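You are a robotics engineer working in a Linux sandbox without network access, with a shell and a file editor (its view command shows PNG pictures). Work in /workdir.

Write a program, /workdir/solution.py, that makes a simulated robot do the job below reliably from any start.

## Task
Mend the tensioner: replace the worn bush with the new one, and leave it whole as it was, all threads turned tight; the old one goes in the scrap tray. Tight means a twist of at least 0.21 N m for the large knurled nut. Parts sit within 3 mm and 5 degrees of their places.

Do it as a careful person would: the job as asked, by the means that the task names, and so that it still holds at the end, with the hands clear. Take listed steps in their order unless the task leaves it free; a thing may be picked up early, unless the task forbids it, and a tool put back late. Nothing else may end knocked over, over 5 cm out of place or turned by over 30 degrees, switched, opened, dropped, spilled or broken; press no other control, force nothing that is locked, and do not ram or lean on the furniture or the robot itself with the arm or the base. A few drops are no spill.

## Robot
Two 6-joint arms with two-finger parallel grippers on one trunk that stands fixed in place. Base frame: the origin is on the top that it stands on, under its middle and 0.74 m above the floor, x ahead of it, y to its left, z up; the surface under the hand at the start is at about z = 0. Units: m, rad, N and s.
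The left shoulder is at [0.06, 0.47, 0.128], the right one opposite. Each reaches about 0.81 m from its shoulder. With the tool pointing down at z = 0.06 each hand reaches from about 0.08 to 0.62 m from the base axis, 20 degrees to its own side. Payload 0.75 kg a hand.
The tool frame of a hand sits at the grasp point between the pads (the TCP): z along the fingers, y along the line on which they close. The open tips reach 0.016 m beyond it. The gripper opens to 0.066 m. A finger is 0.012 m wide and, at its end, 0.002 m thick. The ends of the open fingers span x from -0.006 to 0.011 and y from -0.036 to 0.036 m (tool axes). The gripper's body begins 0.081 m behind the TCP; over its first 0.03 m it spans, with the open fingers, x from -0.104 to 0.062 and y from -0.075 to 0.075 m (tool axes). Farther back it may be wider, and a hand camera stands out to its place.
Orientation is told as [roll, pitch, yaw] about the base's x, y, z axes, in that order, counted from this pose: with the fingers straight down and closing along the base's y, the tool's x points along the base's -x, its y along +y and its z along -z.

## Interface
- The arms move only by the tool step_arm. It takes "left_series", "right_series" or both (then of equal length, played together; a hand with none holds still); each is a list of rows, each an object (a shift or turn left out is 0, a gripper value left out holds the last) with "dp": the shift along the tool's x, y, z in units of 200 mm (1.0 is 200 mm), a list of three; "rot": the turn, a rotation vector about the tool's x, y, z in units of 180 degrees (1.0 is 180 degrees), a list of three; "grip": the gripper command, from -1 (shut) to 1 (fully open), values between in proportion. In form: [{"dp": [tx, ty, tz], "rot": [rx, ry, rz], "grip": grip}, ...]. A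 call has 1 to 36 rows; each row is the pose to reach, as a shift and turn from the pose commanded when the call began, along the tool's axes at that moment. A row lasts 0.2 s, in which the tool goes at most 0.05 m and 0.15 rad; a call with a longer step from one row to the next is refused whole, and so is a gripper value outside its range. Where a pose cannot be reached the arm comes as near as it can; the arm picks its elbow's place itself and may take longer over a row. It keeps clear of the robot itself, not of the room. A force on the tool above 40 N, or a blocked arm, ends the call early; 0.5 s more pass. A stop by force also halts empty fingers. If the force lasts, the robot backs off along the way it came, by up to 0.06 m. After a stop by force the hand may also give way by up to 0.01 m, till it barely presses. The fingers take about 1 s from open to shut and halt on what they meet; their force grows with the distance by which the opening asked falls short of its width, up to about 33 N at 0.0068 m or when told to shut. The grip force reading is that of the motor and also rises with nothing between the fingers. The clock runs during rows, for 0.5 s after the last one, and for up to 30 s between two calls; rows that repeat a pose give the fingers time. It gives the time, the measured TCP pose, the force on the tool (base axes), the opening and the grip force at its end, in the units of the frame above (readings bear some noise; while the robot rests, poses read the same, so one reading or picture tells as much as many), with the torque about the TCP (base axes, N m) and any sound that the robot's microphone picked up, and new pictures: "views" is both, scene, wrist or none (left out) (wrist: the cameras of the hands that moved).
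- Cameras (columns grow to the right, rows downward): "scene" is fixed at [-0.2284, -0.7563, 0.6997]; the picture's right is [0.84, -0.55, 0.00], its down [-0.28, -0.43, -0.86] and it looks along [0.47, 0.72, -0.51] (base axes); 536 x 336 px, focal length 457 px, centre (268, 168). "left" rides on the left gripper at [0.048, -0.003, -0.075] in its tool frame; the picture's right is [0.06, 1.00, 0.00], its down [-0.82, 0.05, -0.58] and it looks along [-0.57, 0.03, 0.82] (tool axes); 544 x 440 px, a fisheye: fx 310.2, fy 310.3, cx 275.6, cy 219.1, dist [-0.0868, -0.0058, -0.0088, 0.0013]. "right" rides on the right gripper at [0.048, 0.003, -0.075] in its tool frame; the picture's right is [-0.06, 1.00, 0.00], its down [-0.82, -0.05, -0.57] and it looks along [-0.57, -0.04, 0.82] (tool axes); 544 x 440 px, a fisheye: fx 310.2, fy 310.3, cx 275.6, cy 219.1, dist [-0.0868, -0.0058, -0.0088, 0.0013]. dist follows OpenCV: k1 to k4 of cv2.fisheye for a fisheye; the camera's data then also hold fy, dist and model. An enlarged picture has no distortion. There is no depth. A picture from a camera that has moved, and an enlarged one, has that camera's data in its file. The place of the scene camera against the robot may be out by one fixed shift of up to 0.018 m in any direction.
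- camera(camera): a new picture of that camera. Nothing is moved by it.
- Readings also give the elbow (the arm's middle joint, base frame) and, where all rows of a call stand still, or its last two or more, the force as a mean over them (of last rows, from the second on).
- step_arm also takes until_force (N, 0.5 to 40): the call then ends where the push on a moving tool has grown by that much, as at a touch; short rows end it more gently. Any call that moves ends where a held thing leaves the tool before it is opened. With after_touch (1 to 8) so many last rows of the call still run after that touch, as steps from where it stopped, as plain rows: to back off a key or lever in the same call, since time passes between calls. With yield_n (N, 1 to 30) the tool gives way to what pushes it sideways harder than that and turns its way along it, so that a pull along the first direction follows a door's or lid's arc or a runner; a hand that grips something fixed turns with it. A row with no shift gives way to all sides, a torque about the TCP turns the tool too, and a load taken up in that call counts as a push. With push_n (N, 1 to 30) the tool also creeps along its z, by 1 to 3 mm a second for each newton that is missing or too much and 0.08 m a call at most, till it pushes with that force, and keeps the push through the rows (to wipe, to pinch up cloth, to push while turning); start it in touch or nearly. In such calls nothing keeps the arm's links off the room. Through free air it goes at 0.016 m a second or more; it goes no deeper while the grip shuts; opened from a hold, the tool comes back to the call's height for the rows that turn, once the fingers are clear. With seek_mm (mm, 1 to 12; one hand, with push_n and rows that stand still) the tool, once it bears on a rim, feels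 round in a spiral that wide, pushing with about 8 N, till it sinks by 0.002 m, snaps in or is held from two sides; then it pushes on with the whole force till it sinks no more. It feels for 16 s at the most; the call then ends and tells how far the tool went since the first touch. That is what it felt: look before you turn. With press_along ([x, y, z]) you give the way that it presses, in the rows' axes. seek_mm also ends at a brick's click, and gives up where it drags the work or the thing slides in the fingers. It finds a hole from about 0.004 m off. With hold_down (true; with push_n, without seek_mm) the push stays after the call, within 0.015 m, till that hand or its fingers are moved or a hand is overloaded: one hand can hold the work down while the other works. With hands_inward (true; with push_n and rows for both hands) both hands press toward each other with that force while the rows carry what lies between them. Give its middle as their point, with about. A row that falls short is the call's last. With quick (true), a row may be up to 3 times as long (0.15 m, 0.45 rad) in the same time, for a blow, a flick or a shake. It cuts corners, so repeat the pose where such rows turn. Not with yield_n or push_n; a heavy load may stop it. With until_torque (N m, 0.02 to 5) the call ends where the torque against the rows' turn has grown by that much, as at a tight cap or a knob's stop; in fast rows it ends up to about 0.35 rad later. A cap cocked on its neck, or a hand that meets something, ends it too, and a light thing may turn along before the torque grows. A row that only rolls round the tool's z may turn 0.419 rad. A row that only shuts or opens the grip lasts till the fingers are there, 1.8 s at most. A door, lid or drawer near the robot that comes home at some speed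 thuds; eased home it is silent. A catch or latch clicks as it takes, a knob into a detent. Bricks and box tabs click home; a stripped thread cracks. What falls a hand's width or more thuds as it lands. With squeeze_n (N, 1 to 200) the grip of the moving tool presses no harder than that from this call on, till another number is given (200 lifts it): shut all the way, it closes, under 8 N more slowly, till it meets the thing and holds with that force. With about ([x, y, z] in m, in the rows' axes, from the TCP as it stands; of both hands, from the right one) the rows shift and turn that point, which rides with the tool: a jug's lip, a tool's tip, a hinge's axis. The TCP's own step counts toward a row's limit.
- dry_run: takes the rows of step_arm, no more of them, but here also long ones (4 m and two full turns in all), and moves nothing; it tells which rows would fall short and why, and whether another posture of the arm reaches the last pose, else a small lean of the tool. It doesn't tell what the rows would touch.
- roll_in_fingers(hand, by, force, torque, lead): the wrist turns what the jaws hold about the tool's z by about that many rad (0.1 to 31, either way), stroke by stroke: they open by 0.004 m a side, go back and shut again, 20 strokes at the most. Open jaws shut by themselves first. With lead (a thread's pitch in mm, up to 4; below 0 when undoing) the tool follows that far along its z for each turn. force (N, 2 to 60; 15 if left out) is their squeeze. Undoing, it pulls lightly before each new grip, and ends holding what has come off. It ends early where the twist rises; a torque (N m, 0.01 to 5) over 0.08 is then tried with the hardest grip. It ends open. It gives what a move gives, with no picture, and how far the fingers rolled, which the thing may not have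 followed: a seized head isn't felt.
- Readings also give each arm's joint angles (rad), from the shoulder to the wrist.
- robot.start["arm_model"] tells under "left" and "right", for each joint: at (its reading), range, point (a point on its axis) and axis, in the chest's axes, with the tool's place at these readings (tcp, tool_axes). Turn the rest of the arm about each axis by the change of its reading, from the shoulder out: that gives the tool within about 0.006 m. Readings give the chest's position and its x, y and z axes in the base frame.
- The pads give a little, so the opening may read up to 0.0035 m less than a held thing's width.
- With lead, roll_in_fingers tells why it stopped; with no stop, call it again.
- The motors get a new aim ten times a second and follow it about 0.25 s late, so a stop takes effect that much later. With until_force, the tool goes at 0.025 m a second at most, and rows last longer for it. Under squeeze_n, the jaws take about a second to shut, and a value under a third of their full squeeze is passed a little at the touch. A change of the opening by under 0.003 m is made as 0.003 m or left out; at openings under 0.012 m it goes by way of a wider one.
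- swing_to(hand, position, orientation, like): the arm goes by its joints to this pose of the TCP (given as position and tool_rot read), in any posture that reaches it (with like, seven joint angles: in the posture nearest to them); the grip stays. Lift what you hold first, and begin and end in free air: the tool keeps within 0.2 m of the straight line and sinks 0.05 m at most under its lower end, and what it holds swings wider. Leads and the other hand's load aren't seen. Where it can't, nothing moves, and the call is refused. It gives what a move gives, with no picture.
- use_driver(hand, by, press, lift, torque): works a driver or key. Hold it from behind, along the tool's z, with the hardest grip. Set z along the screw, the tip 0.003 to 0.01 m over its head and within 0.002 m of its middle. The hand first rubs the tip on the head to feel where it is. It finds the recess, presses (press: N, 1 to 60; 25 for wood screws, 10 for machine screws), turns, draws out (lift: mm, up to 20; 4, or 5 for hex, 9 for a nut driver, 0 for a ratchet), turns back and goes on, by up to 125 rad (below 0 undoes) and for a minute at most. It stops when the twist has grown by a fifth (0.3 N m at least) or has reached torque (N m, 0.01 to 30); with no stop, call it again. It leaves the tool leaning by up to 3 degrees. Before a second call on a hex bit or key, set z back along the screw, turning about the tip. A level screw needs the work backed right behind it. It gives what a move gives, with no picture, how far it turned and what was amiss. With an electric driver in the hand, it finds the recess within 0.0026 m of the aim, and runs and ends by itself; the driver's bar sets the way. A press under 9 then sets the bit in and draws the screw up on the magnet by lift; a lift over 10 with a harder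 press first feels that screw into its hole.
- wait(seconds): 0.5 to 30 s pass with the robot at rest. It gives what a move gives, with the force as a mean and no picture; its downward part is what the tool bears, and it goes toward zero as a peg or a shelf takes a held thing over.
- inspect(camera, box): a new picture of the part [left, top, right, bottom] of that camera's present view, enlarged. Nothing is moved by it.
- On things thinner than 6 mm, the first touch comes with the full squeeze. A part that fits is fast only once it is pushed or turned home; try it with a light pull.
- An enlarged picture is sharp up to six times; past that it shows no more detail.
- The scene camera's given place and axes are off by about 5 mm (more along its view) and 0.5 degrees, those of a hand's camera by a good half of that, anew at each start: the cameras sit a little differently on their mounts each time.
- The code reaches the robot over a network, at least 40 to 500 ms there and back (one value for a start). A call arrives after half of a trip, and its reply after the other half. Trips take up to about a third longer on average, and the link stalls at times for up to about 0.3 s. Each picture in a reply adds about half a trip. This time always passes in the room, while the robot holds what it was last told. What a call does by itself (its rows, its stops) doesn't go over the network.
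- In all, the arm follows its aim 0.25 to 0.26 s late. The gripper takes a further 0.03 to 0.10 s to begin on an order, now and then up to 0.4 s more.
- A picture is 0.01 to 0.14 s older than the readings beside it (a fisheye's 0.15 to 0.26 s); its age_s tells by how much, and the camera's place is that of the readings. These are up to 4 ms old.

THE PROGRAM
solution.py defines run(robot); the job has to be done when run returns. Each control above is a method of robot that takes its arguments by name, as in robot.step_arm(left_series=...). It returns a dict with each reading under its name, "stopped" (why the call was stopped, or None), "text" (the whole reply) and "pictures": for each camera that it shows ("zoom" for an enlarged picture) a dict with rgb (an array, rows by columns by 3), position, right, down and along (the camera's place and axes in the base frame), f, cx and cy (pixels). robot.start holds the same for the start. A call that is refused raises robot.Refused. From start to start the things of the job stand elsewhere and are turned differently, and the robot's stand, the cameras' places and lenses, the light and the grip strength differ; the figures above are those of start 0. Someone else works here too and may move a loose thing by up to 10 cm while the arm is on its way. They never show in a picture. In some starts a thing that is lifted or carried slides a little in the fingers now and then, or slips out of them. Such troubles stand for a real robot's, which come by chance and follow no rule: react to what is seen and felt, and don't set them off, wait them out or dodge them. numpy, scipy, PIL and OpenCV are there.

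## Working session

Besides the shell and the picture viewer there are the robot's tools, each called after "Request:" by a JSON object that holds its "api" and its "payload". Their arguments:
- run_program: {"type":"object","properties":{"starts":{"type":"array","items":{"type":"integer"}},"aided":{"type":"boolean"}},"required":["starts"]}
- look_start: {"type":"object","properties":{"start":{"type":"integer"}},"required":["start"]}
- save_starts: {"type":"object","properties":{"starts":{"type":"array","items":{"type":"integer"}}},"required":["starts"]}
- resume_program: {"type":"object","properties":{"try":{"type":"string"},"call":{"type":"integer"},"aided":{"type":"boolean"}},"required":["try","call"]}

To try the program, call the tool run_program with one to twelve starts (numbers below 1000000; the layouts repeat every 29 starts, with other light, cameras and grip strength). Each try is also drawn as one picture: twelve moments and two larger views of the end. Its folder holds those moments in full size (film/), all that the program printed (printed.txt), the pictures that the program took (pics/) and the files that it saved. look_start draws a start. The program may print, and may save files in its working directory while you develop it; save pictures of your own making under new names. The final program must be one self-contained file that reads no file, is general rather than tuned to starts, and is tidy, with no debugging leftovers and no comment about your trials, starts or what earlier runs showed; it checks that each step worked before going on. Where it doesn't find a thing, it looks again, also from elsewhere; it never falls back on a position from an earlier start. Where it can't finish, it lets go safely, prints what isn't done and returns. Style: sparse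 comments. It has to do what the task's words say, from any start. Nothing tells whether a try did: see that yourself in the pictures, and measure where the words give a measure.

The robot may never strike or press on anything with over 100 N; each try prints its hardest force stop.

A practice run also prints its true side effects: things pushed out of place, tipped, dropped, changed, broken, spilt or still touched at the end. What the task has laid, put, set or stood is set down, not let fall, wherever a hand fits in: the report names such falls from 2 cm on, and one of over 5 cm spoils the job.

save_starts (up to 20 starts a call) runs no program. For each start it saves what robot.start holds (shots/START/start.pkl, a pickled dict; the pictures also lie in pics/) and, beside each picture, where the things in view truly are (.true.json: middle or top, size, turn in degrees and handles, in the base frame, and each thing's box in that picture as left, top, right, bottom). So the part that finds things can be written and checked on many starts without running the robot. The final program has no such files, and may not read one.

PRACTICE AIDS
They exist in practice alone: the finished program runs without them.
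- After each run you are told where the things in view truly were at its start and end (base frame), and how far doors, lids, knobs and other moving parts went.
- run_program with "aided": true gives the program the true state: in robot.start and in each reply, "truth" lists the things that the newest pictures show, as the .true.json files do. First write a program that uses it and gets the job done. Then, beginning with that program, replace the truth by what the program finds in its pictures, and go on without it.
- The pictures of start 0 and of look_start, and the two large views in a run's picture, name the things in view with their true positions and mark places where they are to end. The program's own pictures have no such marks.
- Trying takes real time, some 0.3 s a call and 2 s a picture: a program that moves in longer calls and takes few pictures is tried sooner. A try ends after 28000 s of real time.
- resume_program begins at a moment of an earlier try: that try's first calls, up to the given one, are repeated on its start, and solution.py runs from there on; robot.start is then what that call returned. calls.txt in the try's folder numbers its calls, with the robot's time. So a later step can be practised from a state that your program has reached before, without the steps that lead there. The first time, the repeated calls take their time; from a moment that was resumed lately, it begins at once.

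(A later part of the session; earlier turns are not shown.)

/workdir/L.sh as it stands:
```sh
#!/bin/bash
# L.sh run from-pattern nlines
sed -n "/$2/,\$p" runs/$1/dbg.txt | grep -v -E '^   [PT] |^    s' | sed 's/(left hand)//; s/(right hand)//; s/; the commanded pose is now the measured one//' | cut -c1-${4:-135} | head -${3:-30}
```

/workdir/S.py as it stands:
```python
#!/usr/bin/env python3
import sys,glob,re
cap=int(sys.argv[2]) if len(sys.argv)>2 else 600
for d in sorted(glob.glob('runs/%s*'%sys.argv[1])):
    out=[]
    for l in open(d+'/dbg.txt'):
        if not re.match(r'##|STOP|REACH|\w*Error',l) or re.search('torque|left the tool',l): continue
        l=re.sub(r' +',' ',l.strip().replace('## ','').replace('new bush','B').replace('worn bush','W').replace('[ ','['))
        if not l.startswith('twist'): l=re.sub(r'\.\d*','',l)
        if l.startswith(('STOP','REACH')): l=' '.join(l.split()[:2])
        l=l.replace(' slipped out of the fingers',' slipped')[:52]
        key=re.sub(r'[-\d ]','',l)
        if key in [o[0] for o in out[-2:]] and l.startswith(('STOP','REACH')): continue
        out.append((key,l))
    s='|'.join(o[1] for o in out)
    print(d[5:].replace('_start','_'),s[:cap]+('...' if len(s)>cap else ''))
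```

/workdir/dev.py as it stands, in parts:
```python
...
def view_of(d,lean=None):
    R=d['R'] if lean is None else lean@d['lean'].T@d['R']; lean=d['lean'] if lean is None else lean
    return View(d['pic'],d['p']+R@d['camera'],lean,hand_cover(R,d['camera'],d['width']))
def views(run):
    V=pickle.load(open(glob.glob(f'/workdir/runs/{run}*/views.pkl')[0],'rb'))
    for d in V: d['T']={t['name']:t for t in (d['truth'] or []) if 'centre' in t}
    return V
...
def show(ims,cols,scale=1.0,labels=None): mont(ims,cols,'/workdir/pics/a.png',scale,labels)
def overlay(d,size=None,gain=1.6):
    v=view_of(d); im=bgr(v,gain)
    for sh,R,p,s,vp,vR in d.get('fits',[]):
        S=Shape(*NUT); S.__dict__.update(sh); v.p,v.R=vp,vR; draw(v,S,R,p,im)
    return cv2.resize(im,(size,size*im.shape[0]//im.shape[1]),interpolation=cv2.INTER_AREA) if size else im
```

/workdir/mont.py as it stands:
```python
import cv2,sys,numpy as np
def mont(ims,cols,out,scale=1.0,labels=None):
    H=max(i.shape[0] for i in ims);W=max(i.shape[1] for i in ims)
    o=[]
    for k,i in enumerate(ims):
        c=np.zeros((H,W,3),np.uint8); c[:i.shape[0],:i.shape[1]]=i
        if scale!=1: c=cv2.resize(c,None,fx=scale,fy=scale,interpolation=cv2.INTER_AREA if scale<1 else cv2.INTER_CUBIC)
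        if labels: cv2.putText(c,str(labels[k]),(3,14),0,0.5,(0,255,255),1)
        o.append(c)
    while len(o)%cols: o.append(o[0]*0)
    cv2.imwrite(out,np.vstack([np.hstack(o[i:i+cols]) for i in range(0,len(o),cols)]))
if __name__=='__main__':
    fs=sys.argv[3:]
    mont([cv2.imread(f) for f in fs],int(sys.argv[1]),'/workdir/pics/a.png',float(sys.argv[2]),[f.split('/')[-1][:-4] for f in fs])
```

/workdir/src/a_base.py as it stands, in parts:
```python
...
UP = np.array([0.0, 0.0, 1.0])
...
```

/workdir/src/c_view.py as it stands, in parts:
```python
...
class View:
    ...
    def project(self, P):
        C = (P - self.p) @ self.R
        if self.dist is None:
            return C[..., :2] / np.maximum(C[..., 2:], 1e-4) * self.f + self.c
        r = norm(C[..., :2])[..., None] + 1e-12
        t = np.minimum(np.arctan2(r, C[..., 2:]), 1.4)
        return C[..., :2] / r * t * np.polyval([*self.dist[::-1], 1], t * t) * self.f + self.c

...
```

Request:
{"api": "run_program", "payload": {"starts": [2117,2118,2122,2126,2129,2131,2132,2133,2140,2145]}}

```text
start 2117: the program ran to its end; ended at 1860 s after 1435 calls; force stops 2, the hardest at 46 N; side effects: none; picture: runs/051_start2117/film.png
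truly, at the start (base frame, m): jockey pulley middle [0.16, 0.09, 0.037], turned -90.0 degrees; new bush middle [0.075, 0.152, 0.017], turned -11.0 degrees; steel end collar middle [0.16, 0.09, 0.065], turned -90.0 degrees; large knurled nut middle [0.16, 0.09, 0.077], turned -90.0 degrees; worn bush middle [0.16, 0.09, 0.043], turned -90.0 degrees; scrap tray top [0.139, -0.085, 0.004], turned -115.0 degrees; bronze billet middle [0.56, -0.41, 0.031], turned -90.0 degrees; leaflet middle [0.462, 0.148, 0.133], turned -77.0 degrees; axle grease tin middle [0.55, 0.56, 0.035], turned -5.0 degrees
truly, at the end (base frame, m): jockey pulley middle [0.157, 0.089, 0.037], turned -108.0 degrees; new bush middle [0.044, 0.129, 0.017], turned 117.0 degrees; steel end collar middle [0.226, 0.031, 0.005], turned -131.0 degrees; large knurled nut middle [0.124, 0.282, 0.007], turned -91.0 degrees; worn bush middle [0.137, -0.093, 0.021], turned 6.0 degrees; scrap tray top [0.139, -0.085, 0.004], turned -115.0 degrees; leaflet middle [0.462, 0.148, 0.133], turned -77.0 degrees; scrap tray middle [0.139, -0.085, 0.015], turned -115.0 degrees; bronze billet middle [0.56, -0.41, 0.031], turned -90.0 degrees; axle grease tin middle [0.55, 0.56, 0.035], turned -5.0 degrees
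Could not fit collar: the collar does not sit on the bush.
Not done: fit collar, fit nut.

start 2118: the program ran to its end; ended at 1452 s after 900 calls; force stops 0; side effects: none; picture: runs/051_start2118/film.png
truly, at the start (base frame, m): jockey pulley middle [0.26, 0.09, 0.037], turned -90.0 degrees; new bush middle [0.364, 0.068, 0.017], turned 170.0 degrees; steel end collar middle [0.26, 0.09, 0.065], turned -90.0 degrees; large knurled nut middle [0.26, 0.09, 0.077], turned -90.0 degrees; worn bush middle [0.26, 0.09, 0.043], turned -90.0 degrees; scrap tray top [0.298, -0.141, 0.004], turned -80.0 degrees; scrap tray middle [0.298, -0.141, 0.015], turned -80.0 degrees; leaflet middle [0.569, 0.177, 0.133], turned -95.0 degrees
truly, at the end (base frame, m): 
The bush is replaced and the nut is tight.

start 2122: the program ran to its end; ended at 1288 s after 929 calls; force stops 0; side effects: none; picture: runs/051_start2122/film.png
truly, at the start (base frame, m): jockey pulley middle [0.26, 0.09, 0.037], turned -90.0 degrees; new bush middle [0.285, -0.107, 0.017], turned -45.0 degrees; steel end collar middle [0.26, 0.09, 0.065], turned -90.0 degrees; large knurled nut middle [0.26, 0.09, 0.077], turned -90.0 degrees; worn bush middle [0.26, 0.09, 0.043], turned -90.0 degrees; scrap tray top [0.173, -0.105, 0.004], turned -92.0 degrees; leaflet middle [0.475, -0.005, 0.133], turned -92.0 degrees; scrap tray middle [0.173, -0.105, 0.015], turned -92.0 degrees
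truly, at the end (base frame, m): jockey pulley middle [0.26, 0.09, 0.037], turned -94.0 degrees; new bush middle [0.26, 0.09, 0.043], turned -15.0 degrees; steel end collar middle [0.26, 0.09, 0.065], turned -55.0 degrees; large knurled nut middle [0.26, 0.09, 0.077], turned 7.0 degrees; worn bush middle [0.174, -0.107, 0.021], turned 154.0 degrees; scrap tray top [0.173, -0.105, 0.004], turned -92.0 degrees; scrap tray middle [0.173, -0.105, 0.015], turned -92.0 degrees; leaflet middle [0.475, -0.005, 0.133], turned -92.0 degrees
The bush is replaced and the nut is tight.

start 2126: the program ran to its end; ended at 6194 s after 3927 calls; force stops 3, the hardest at 48 N; side effects: none; picture: runs/051_start2126/film.png
truly, at the start (base frame, m): jockey pulley middle [0.16, 0.09, 0.037], turned -90.0 degrees; new bush middle [0.075, 0.115, 0.017], turned -34.0 degrees; steel end collar middle [0.16, 0.09, 0.065], turned -90.0 degrees; large knurled nut middle [0.16, 0.09, 0.077], turned -90.0 degrees; worn bush middle [0.16, 0.09, 0.043], turned -90.0 degrees; scrap tray top [0.26, -0.106, 0.004], turned -61.0 degrees; scrap tray middle [0.26, -0.106, 0.015], turned -61.0 degrees; leaflet middle [0.496, 0.04, 0.133], turned -96.0 degrees; axle grease tin middle [0.55, 0.56, 0.035], turned -5.0 degrees
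truly, at the end (base frame, m): jockey pulley middle [0.16, 0.09, 0.037], turned -85.0 degrees; new bush middle [0.16, 0.09, 0.043], turned 0.0 degrees; steel end collar middle [0.16, 0.09, 0.065], turned 24.0 degrees; large knurled nut middle [0.16, 0.09, 0.077], turned -105.0 degrees; worn bush middle [0.067, 0.248, 0.017], turned 66.0 degrees; scrap tray top [0.26, -0.106, 0.004], turned -61.0 degrees; scrap tray middle [0.26, -0.106, 0.015], turned -61.0 degrees; bronze billet middle [0.56, -0.41, 0.031], turned -90.0 degrees; leaflet middle [0.527, 0.04, 0.133], turned -90.0 degrees
Could not scrap bush: the worn bush was not found.
Not done: scrap bush.

start 2129: the program ran to its end; ended at 769 s after 610 calls; force stops 0; side effects: none; picture: runs/051_start2129/film.png
truly, at the start (base frame, m): jockey pulley middle [0.26, -0.01, 0.037], turned -90.0 degrees; new bush middle [0.343, 0.025, 0.017], turned -92.0 degrees; steel end collar middle [0.26, -0.01, 0.065], turned -90.0 degrees; large knurled nut middle [0.26, -0.01, 0.077], turned -90.0 degrees; worn bush middle [0.26, -0.01, 0.043], turned -90.0 degrees; scrap tray top [0.353, -0.314, 0.004], turned -106.0 degrees; scrap tray middle [0.353, -0.314, 0.015], turned -106.0 degrees; leaflet middle [0.592, -0.022, 0.133], turned -100.0 degrees
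truly, at the end (base frame, m): jockey pulley middle [0.26, -0.01, 0.037], turned -96.0 degrees; new bush middle [0.26, -0.01, 0.043], turned -137.0 degrees; steel end collar middle [0.26, -0.009, 0.065], turned -89.0 degrees; large knurled nut middle [0.26, -0.01, 0.077], turned 19.0 degrees; worn bush middle [0.353, -0.319, 0.021], turned -131.0 degrees; scrap tray top [0.353, -0.314, 0.004], turned -106.0 degrees; scrap tray middle [0.353, -0.314, 0.015], turned -106.0 degrees
The bush is replaced and the nut is tight.

start 2131: the program ran to its end; ended at 1172 s after 714 calls; force stops 0; side effects: none; picture: runs/051_start2131/film.png
truly, at the start (base frame, m): jockey pulley middle [0.26, 0.09, 0.037], turned -90.0 degrees; new bush middle [0.161, 0.098, 0.017], turned 56.0 degrees; steel end collar middle [0.26, 0.09, 0.065], turned -90.0 degrees; large knurled nut middle [0.26, 0.09, 0.077], turned -90.0 degrees; worn bush middle [0.26, 0.09, 0.043], turned -90.0 degrees; scrap tray top [0.233, -0.18, 0.004], turned -55.0 degrees; scrap tray middle [0.233, -0.18, 0.015], turned -55.0 degrees; leaflet middle [0.518, 0.124, 0.133], turned -78.0 degrees
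truly, at the end (base frame, m): jockey pulley middle [0.26, 0.09, 0.037], turned -76.0 degrees; new bush middle [0.26, 0.09, 0.043], turned 82.0 degrees; steel end collar middle [0.26, 0.09, 0.065], turned -88.0 degrees; large knurled nut middle [0.26, 0.09, 0.077], turned -36.0 degrees; worn bush middle [0.228, -0.181, 0.021], turned -88.0 degrees; scrap tray top [0.233, -0.179, 0.004], turned -55.0 degrees; scrap tray middle [0.233, -0.179, 0.015], turned -55.0 degrees; leaflet middle [0.518, 0.124, 0.133], turned -78.0 degrees
The bush is replaced and the nut is tight.

start 2132: the program ran to its end; ended at 1162 s after 928 calls; force stops 0; side effects: none; picture: runs/051_start2132/film.png
truly, at the start (base frame, m): jockey pulley middle [0.21, 0.09, 0.037], turned -90.0 degrees; new bush middle [0.293, 0.091, 0.017], turned -85.0 degrees; steel end collar middle [0.21, 0.09, 0.065], turned -90.0 degrees; large knurled nut middle [0.21, 0.09, 0.077], turned -90.0 degrees; worn bush middle [0.21, 0.09, 0.043], turned -90.0 degrees; scrap tray top [0.299, -0.107, 0.004], turned -75.0 degrees; scrap tray middle [0.299, -0.107, 0.015], turned -75.0 degrees; leaflet middle [0.459, 0.218, 0.133], turned -99.0 degrees
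truly, at the end (base frame, m): jockey pulley middle [0.21, 0.09, 0.037], turned -92.0 degrees; new bush middle [0.21, 0.09, 0.043], turned -136.0 degrees; steel end collar middle [0.21, 0.09, 0.065], turned 24.0 degrees; large knurled nut middle [0.21, 0.09, 0.077], turned 76.0 degrees; worn bush middle [0.302, -0.107, 0.021], turned -39.0 degrees; scrap tray top [0.299, -0.107, 0.004], turned -75.0 degrees; leaflet middle [0.459, 0.218, 0.133], turned -99.0 degrees; scrap tray middle [0.299, -0.107, 0.015], turned -75.0 degrees
The bush is replaced and the nut is tight.

start 2133: the program ran to its end; ended at 1165 s after 818 calls; force stops 0; side effects: none; picture: runs/051_start2133/film.png
truly, at the start (base frame, m): jockey pulley middle [0.21, 0.04, 0.037], turned -90.0 degrees; new bush middle [0.129, -0.014, 0.017], turned -30.0 degrees; steel end collar middle [0.21, 0.04, 0.065], turned -90.0 degrees; large knurled nut middle [0.21, 0.04, 0.077], turned -90.0 degrees; worn bush middle [0.21, 0.04, 0.043], turned -90.0 degrees; scrap tray top [0.337, -0.186, 0.004], turned -86.0 degrees; scrap tray middle [0.337, -0.186, 0.015], turned -86.0 degrees; leaflet middle [0.542, -0.063, 0.133], turned -97.0 degrees
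truly, at the end (base frame, m): jockey pulley middle [0.21, 0.04, 0.037], turned -90.0 degrees; new bush middle [0.21, 0.04, 0.043], turned -110.0 degrees; steel end collar middle [0.21, 0.041, 0.065], turned -128.0 degrees; large knurled nut middle [0.21, 0.04, 0.077], turned -106.0 degrees; worn bush middle [0.335, -0.186, 0.021], turned 161.0 degrees; scrap tray top [0.337, -0.186, 0.004], turned -86.0 degrees; scrap tray middle [0.337, -0.186, 0.015], turned -86.0 degrees; leaflet middle [0.542, -0.063, 0.133], turned -97.0 degrees
The bush is replaced and the nut is tight.

start 2140: the program ran to its end; ended at 4984 s after 3632 calls; force stops 3, the hardest at 46 N; side effects: none; picture: runs/051_start2140/film.png
truly, at the start (base frame, m): jockey pulley middle [0.21, 0.04, 0.037], turned -90.0 degrees; new bush middle [0.264, -0.072, 0.017], turned -10.0 degrees; steel end collar middle [0.21, 0.04, 0.065], turned -90.0 degrees; large knurled nut middle [0.21, 0.04, 0.077], turned -90.0 degrees; worn bush middle [0.21, 0.04, 0.043], turned -90.0 degrees; scrap tray top [0.074, -0.158, 0.004], turned -67.0 degrees; leaflet middle [0.478, -0.073, 0.133], turned -99.0 degrees; scrap tray middle [0.074, -0.158, 0.015], turned -67.0 degrees
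truly, at the end (base frame, m): jockey pulley middle [0.21, 0.04, 0.037], turned -85.0 degrees; new bush middle [0.21, 0.04, 0.043], turned -148.0 degrees; steel end collar middle [0.597, -0.505, 0.015], turned 140.0 degrees; large knurled nut middle [0.141, 0.233, 0.007], turned 77.0 degrees; worn bush middle [0.071, -0.143, 0.018], turned -42.0 degrees; scrap tray top [0.074, -0.158, 0.004], turned -67.0 degrees; scrap tray middle [0.074, -0.158, 0.015], turned -67.0 degrees; leaflet middle [0.549, -0.073, 0.133], turned -84.0 degrees
Could not fit collar: could not pick up the collar.
Not done: fit collar, fit nut.

start 2145: the program ran to its end; ended at 1080 s after 741 calls; force stops 0; side effects: jockey nut on the floor; picture: runs/051_start2145/film.png
truly, at the start (base frame, m): jockey pulley middle [0.31, 0.04, 0.037], turned -90.0 degrees; new bush middle [0.179, -0.05, 0.017], turned 35.0 degrees; steel end collar middle [0.31, 0.04, 0.065], turned -90.0 degrees; large knurled nut middle [0.31, 0.04, 0.077], turned -90.0 degrees; worn bush middle [0.31, 0.04, 0.043], turned -90.0 degrees; scrap tray top [0.36, -0.124, 0.004], turned 85.0 degrees; scrap tray middle [0.36, -0.124, 0.015], turned 85.0 degrees; leaflet middle [0.626, 0.007, 0.133], turned -86.0 degrees
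truly, at the end (base frame, m): jockey pulley middle [0.31, 0.04, 0.037], turned -90.0 degrees; new bush middle [0.179, -0.05, 0.017], turned 35.0 degrees; steel end collar middle [0.31, 0.04, 0.065], turned -90.0 degrees; worn bush middle [0.31, 0.04, 0.043], turned -89.0 degrees; scrap tray top [0.36, -0.124, 0.004], turned 85.0 degrees; scrap tray middle [0.36, -0.124, 0.015], turned 85.0 degrees
Could not take off nut: the nut was not found.
Not done: take off nut, take off collar, take out bush, scrap bush, fit bush, fit collar, fit nut.
```

```bash
cd /workdir && ./S.py 051 900 | sed -E 's/FAILED [0-9]+ the [A-Za-z]+ slipped/slip/g'
```

```text
051_2117 DROP nut at [-5 30]|slip|found nut [126 263 2] 0|DROP W at [-27 114]|slip|found W [156 220 1] 180|stand_up W [35 250 -7] 78 -8|stand_up W [-7 272 -1] 0 -22|DROP B at [-0 -0]|slip|FAILED 658 the B does not go home|STOP 742|FAILED 845 the B does not go home|FAILED 1100 the collar does not go on|FAILED 1214 the collar does not go on|DROP collar at [20 -21]|slip|FAILED 1306 the collar does not sit on the bush|FAILED 1337 the collar does not sit on the bush|FAILED 1369 the collar does not sit on the bush|FAILED 1402 the collar does not sit on the bush|FAILED 1434 the collar does not sit on the bush
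051_2118 DROP nut at [-46 94]|slip|found nut [212 185 1] 0|DROP collar at [-86 172]|slip|found collar [155 234 0 ] 0|DROP W at [-40 77]|slip|found W [187 432 -6 ] 78|REACH 207|dislodged W [198 437 0] 0|no pick W|stand_up W [198 437 0] 0 34|no pick W|REACH 217|no pick W|stand_up W [204 444 0] 78 33|REACH 233|dislodged W [227 297 0] 78|stand_up W [43 199 -1] 0 -29|slip|found W [250 -41 3] 78|slip|found W [287 -28 3] 180|no pick W|DROP B at [40 -13]|slip|found B [330 33 2] 78|stand_up B [66 233 0] 0 -156|twist 0.37
051_2122 DROP collar at [18 134]|slip|found collar [278 163 5] 0|DROP W at [-17 -9]|slip|found W [187 90 1 ] 78|slip|found W [94 224 1 ] 180|stand_up W [110 209 -5] 78 7|slip|found W [102 203 0] 78|stand_up W [87 225 6] 0 -147|FAILED 499 the B has turned in the fingers|DROP nut at [-26 43]|slip|found nut [240 138 11] 0|found nut [240 137 11 ] 0|dislodged nut [240 137 11 ] 0|no pick nut|dislodged nut [163 256 2] 0|no pick nut|twist 0.38
051_2126 DROP nut at [-27 109 ]|slip|found nut [155 215 1] 0|DROP collar at [-40 45]|slip|found collar [397 -134 0] 90|found W [137 -86 -0] 0 askew|no pick W|found W [135 -86 -0] 0 askew|dislodged W [135 -86 -0] 0 askew|found W [269 -56 -0] 0 askew|dislodged W [269 -56 -0] 0 askew|found W [137 -86 -0] 0 askew|dislodged W [137 -86 -0] 0 askew|found W [135 -86 -0] 0 askew|dislodged W [135 -86 -0] 0 askew|found W [135 -86 -0] 0 askew|dislodged W [135 -86 -0] 0 askew|found W [133 -86 -0] 0 askew|dislodged W [133 -86 -0] 0 askew|found W [135 -86 -0] 0 askew|dislodged W [135 -86 -0] 0 askew|found W [131 -52 -0] 0 askew|dislodged W [131 -52 -0] 0 askew|dislodged W [127 -101 9] 0|FAILED 868 the W was not found|found W [115 -102 -0] 0 askew|no pick W|found W [269 -56 -0] 0 askew|dislodged W [269 -56 -0] 0 askew|found W [136 -117 -0] 0 askew|dislodged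 W [136 -1...
051_2129 DROP nut at [-16 39]|slip|found nut [166 121 5] 0|DROP W at [ 92 -272]|slip|found W [326 -233 3] 0|found W [376 -208 5] 0|dislodged W [376 -208 5] 0|no pick W|twist 0.38
051_2131 DROP nut at [-34 68]|slip|found nut [323 351 0] 0|DROP W at [-40 29]|slip|found W [189 304 -2 ] 78|stand_up W [108 219 -5] 0 28|DROP collar at [-29 58]|slip|found collar [198 199 -4] 0|twist 0.38
051_2132 DROP nut at [-31 77]|slip|found nut [218 181 1] 0|DROP W at [-32 79]|slip|found W [121 242 -1] 78|found W [27 183 -0] 78|stand_up W [14 186 -4 ] 0 159|DROP B at [-1 -1]|slip|found B [277 83 -0] 0 askew|dislodged B [204 293 -1] 78|stand_up B [20 191 -5] 0 170|no pick collar|DROP collar at [-0 0]|slip|found collar [174 154 -4] 0|dislodged collar [142 256 -3] 90|no pick collar|stand_up collar [134 264 7] 0 20|twist 0.38
051_2133 DROP collar at [31 163]|slip|found collar [198 155 2] 0|DROP W at [-38 112]|slip|found W [230 208 0] 180|stand_up W [237 204 0] 78 56|stand_up W [95 219 1] 0 30|no pick B|DROP B at [0 -0]|slip|found B [144 41 2] 78|stand_up B [70 191 1 ] 0 20|DROP nut at [-41 111]|slip|found nut [185 170 4] 90|stand_up nut [118 171 2] 0 10|twist 0.42
051_2140 DROP collar at [-33 42 ]|slip|found collar [386 -258 7] 90|DROP W at [-40 110]|slip|found W [224 156 1 ] 78|stand_up W [101 196 -8] 0 -171|slip|found W [93 59 0] 78|DROP B at [23 -80 ]|slip|found B [210 -117 5] 180|stand_up B [214 -113 9 ] 78 134|stand_up B [218 -119 9] 0 133|found collar [417 -229 -1] 90|dislodged collar [417 -229 -1] 90|no pick collar|stand_up collar [417 -229 -1] 90 -178|found collar [445 -44 -1] 90|dislodged collar [445 -44 -1] 90|no pick collar|stand_up collar [445 -44 -1] 90 -180|REACH 674|found collar [110 132 14] 0|dislodged collar [110 132 14] 0|found collar [136 133 0] 0|dislodged collar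 [136 133 0] 0|no pick collar|found collar [141 140 -0] 0 askew|dislodged collar [141 140 -0] 0 askew|no pick collar|dislodged collar [142 234 10] 0|no pick collar|no pick collar|dislodged colla...
051_2145 slip|FAILED 175 the nut was not found|FAILED 271 the nut was not found|FAILED 368 the nut was not found|FAILED 462 the nut was not found|FAILED 556 the nut was not found|FAILED 646 the nut was not found|FAILED 740 the nut was not found
```

```bash
cd /workdir; grep -B9 -m1 'slipped' runs/051_start2145/dbg.txt | cut -c1-130; echo; sed -n '/take_out_bush/,$p' runs/051_start2126/dbg.txt | grep -E 'sight v.*worn.*True|##|close |hints| set|=====|STOP' | sed -E 's/array//g; s/[ ]+/ /g' | head -24 | cut -c1-125
```

```text
    s4 f0 [-0.04 -0.46  1.9 ] foot80.9 [ 0.1  1.  -5.8] 0.0
    s4 f2 [-0.05 -0.38  5.27] foot84.3 [ 2.4 -3.7 -4.5] -0.01
    s4 f2 [ 0.39 -1.19  9.75] foot88.8 [ 2.1 -3.3 -4.7] 0.01
    s5 f0 [-0.12  0.21  2.62] foot91.4 [ 0.2 -1.2 -5.2] -0.05
    s3 f2 [ 0.17 -0.55  6.04] foot94.8 [ 0.1 -0.5 -5.4] -0.03
 goto True [-0.43  0.01 -2.42] l #75 t122 p[315.2  43.4 118.5] w31.0 F[ 1.2 -1.6 -6. ] T[-0.22 -0.18 -0.01]
   P v7 0.52 d [-0.23  0.23  0.73] [ 0.02  0.49 -0.  ]
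  held [ 1.37  0.23 16.42] [-0.06  0.56 -0.  ] []
STOP 77 stopped in row 7 (left hand): the held thing left the tool; the commanded pose is now the measured one
## FAILED 77 the nut slipped out of the fingers

===== take_out_bush call 175 t 276.1
 hints v57 [('0.94', ([ 74., 112.]))]
 close worn bush True l #208 t321 p[160. 93.1 66.6] w31.0 F[ 2.6 -10.7 -0.4] T[0.27 0.35 0.02]
 set [ 0.14 -0.03 -0. ] l #260 t395 p[133.8 -33.6 83. ] w48.1 F[ 0.6 -1.2 -5.6] T[-0.24 0.02 0.02]
 sight v68 worn bush True [132.85 -33.13 -1.01] [-0.36 -3.24 4.48] 0.47
===== scrap_bush call 261 t 395.1
 hints v70 [('0.13', ([100., -55.]))]
 hints v72 [('0.52', ([130., -47.]))]
 hints v74 [('0.45', ([132., -39.]))]
 hints v76 [('0.44', ([ 210., -115.]))]
 hints v78 [('0.44', ([136., -41.]))]
 hints v80 []
 hints v81 []
 hints v82 [('0.66', ([138., -62.]))]
 hints v84 [('0.55', ([136., -68.]))]
 hints v86 []
 hints v87 [('0.63', ([ 208., -126.]))]
 hints v89 [('0.56', ([122., -40.]))]
 hints v91 [('0.88', ([138., -86.])), ('0.57', ([128., -64.]))]
 hints v94 []
 hints v95 [('0.68', ([268., -52.]))]
## found worn bush [137.6 -86.4 -0.21] 0.0 askew
## no pick worn bush
 hints v97 []
```

```bash
cd /workdir && ./L.sh 051_start2117 'DROP new' 3000 | grep -E 'feel|gauge|##|close |=====|STOP|held' | sed -E 's/[ ]+/ /g' | head -44 | cut -c1-70 | paste - - | column -t -s$'\t'
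```

```text
bash: column: command not found
```

```bash
cd /workdir && ./L.sh 051_start2117 'DROP new' 3000 | grep -E 'feel|gauge|##|close |=====|STOP' | sed -E 's/[ ]+/ /g' | head -40 | cut -c1-48 | paste - - - - ; python3 - <<'E'
from dev import *
V=views('051_start2126'); ims=[]; L=[]
for i in (68,70,71,74,82,91): ims.append(cv2.resize(overlay(dict(V[i],fits=[])),(326,264),interpolation=cv2.INTER_AREA)); L.append(str(i))
V=views('051_start2117')
for i in [i for i,d in enumerate(V) if 440<d['n']<1100 and 'fits' in d and d['pic'].get('dist') is not None][:30:5]:
    d=V[i]; im=overlay(dict(d,fits=[])); v=view_of(d); u=v.project(d['fits'][0][2]+UP*0.05).astype(int); u=np.clip(u,[100,80],[440,360]); ims.append(cv2.resize(im[u[1]-80:u[1]+80,u[0]-100:u[0]+100],(326,264))); L.append('%d #%d'%(i,d['n']))
show(ims,4,1.0,L)
E
```

```text
## DROP new bush at [-0.2 -0.59]	## FAILED 423 the new bush slipped out of the fi	 feel 120 -> 82.2	 feel 50 -> 49.4
 gauge new bush 49.7	 feel 83 -> 50.1	 feel 50 -> 50.2	 feel 50 -> 50.5
 gauge new bush 16.7	 feel 59 -> 50.0	 feel 50 -> 50.1	 gauge new bush 16.9
 feel 59 -> 49.2	 feel 49 -> 49.4	 feel 50 -> 49.7	 gauge new bush 16.7
 feel 59 -> 49.6	 feel 50 -> 49.5	 gauge new bush 17.1	 feel 59 -> 58.8
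 feel 51 -> 50.4	 feel 50 -> 50.3	 gauge new bush 17.1	 feel 59 -> 50.7
 feel 50 -> 51.0	 gauge new bush 16.7	## FAILED 658 the new bush does not go home	 feel 59 -> 49.6
 feel 50 -> 49.6	 feel 50 -> 50.1	 gauge new bush 16.5	 feel 59 -> 49.6
 feel 50 -> 49.6	 gauge new bush 17.0	 feel 59 -> 49.2	STOP 742 stopped in row 4 : the force on the too
 feel 49 -> 49.3	 feel 50 -> 49.2	 gauge new bush 17.0	 feel 59 -> 49.0
```

View /workdir/pics/a.png

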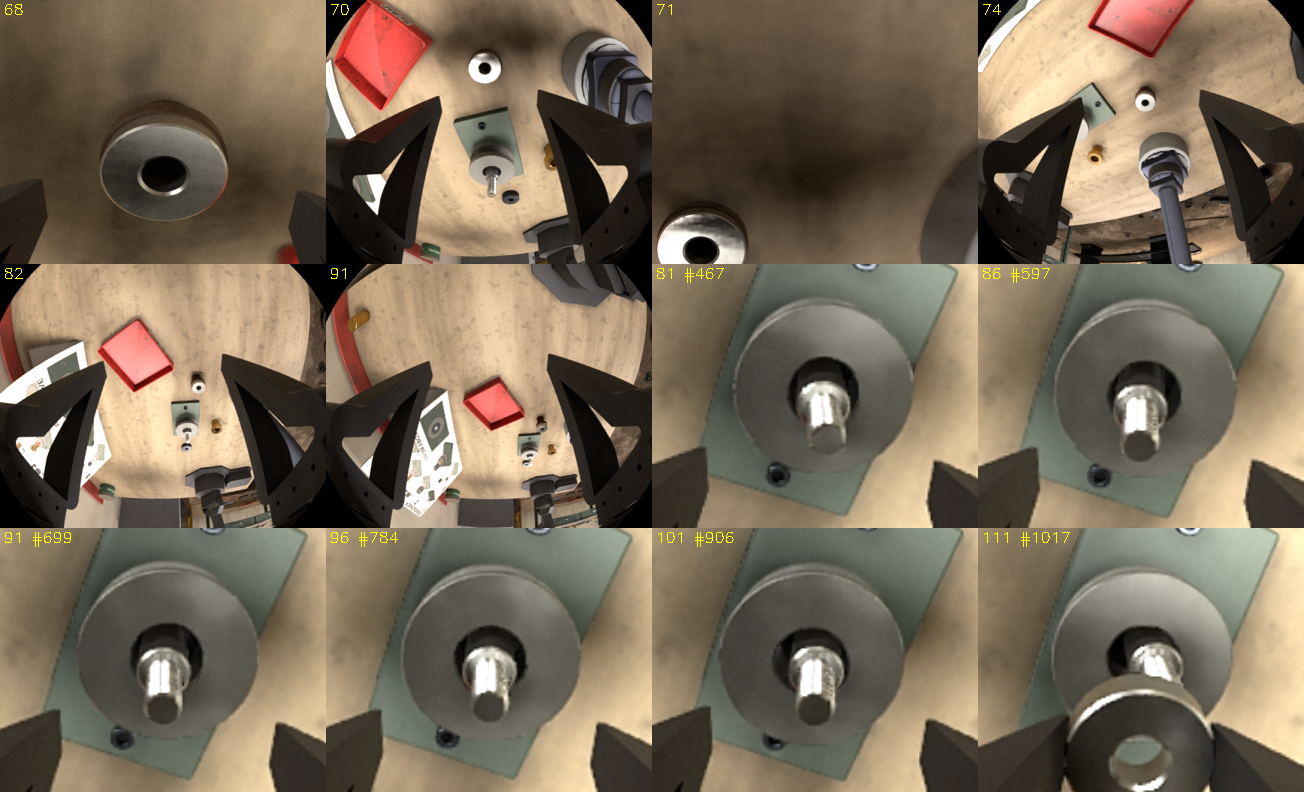

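```bash
cd /workdir && wc -l src/*.py && cat mk.sh
```

```text
   72 src/a_base.py
   84 src/b_shapes.py
  236 src/c_view.py
   57 src/d_hand.py
  212 src/e_arm.py
  450 src/f_bench.py
  426 src/g_job.py
 1537 total
#!/bin/bash
cat src/*.py devrun.py ${1:-exp1.py} > solution.py
```

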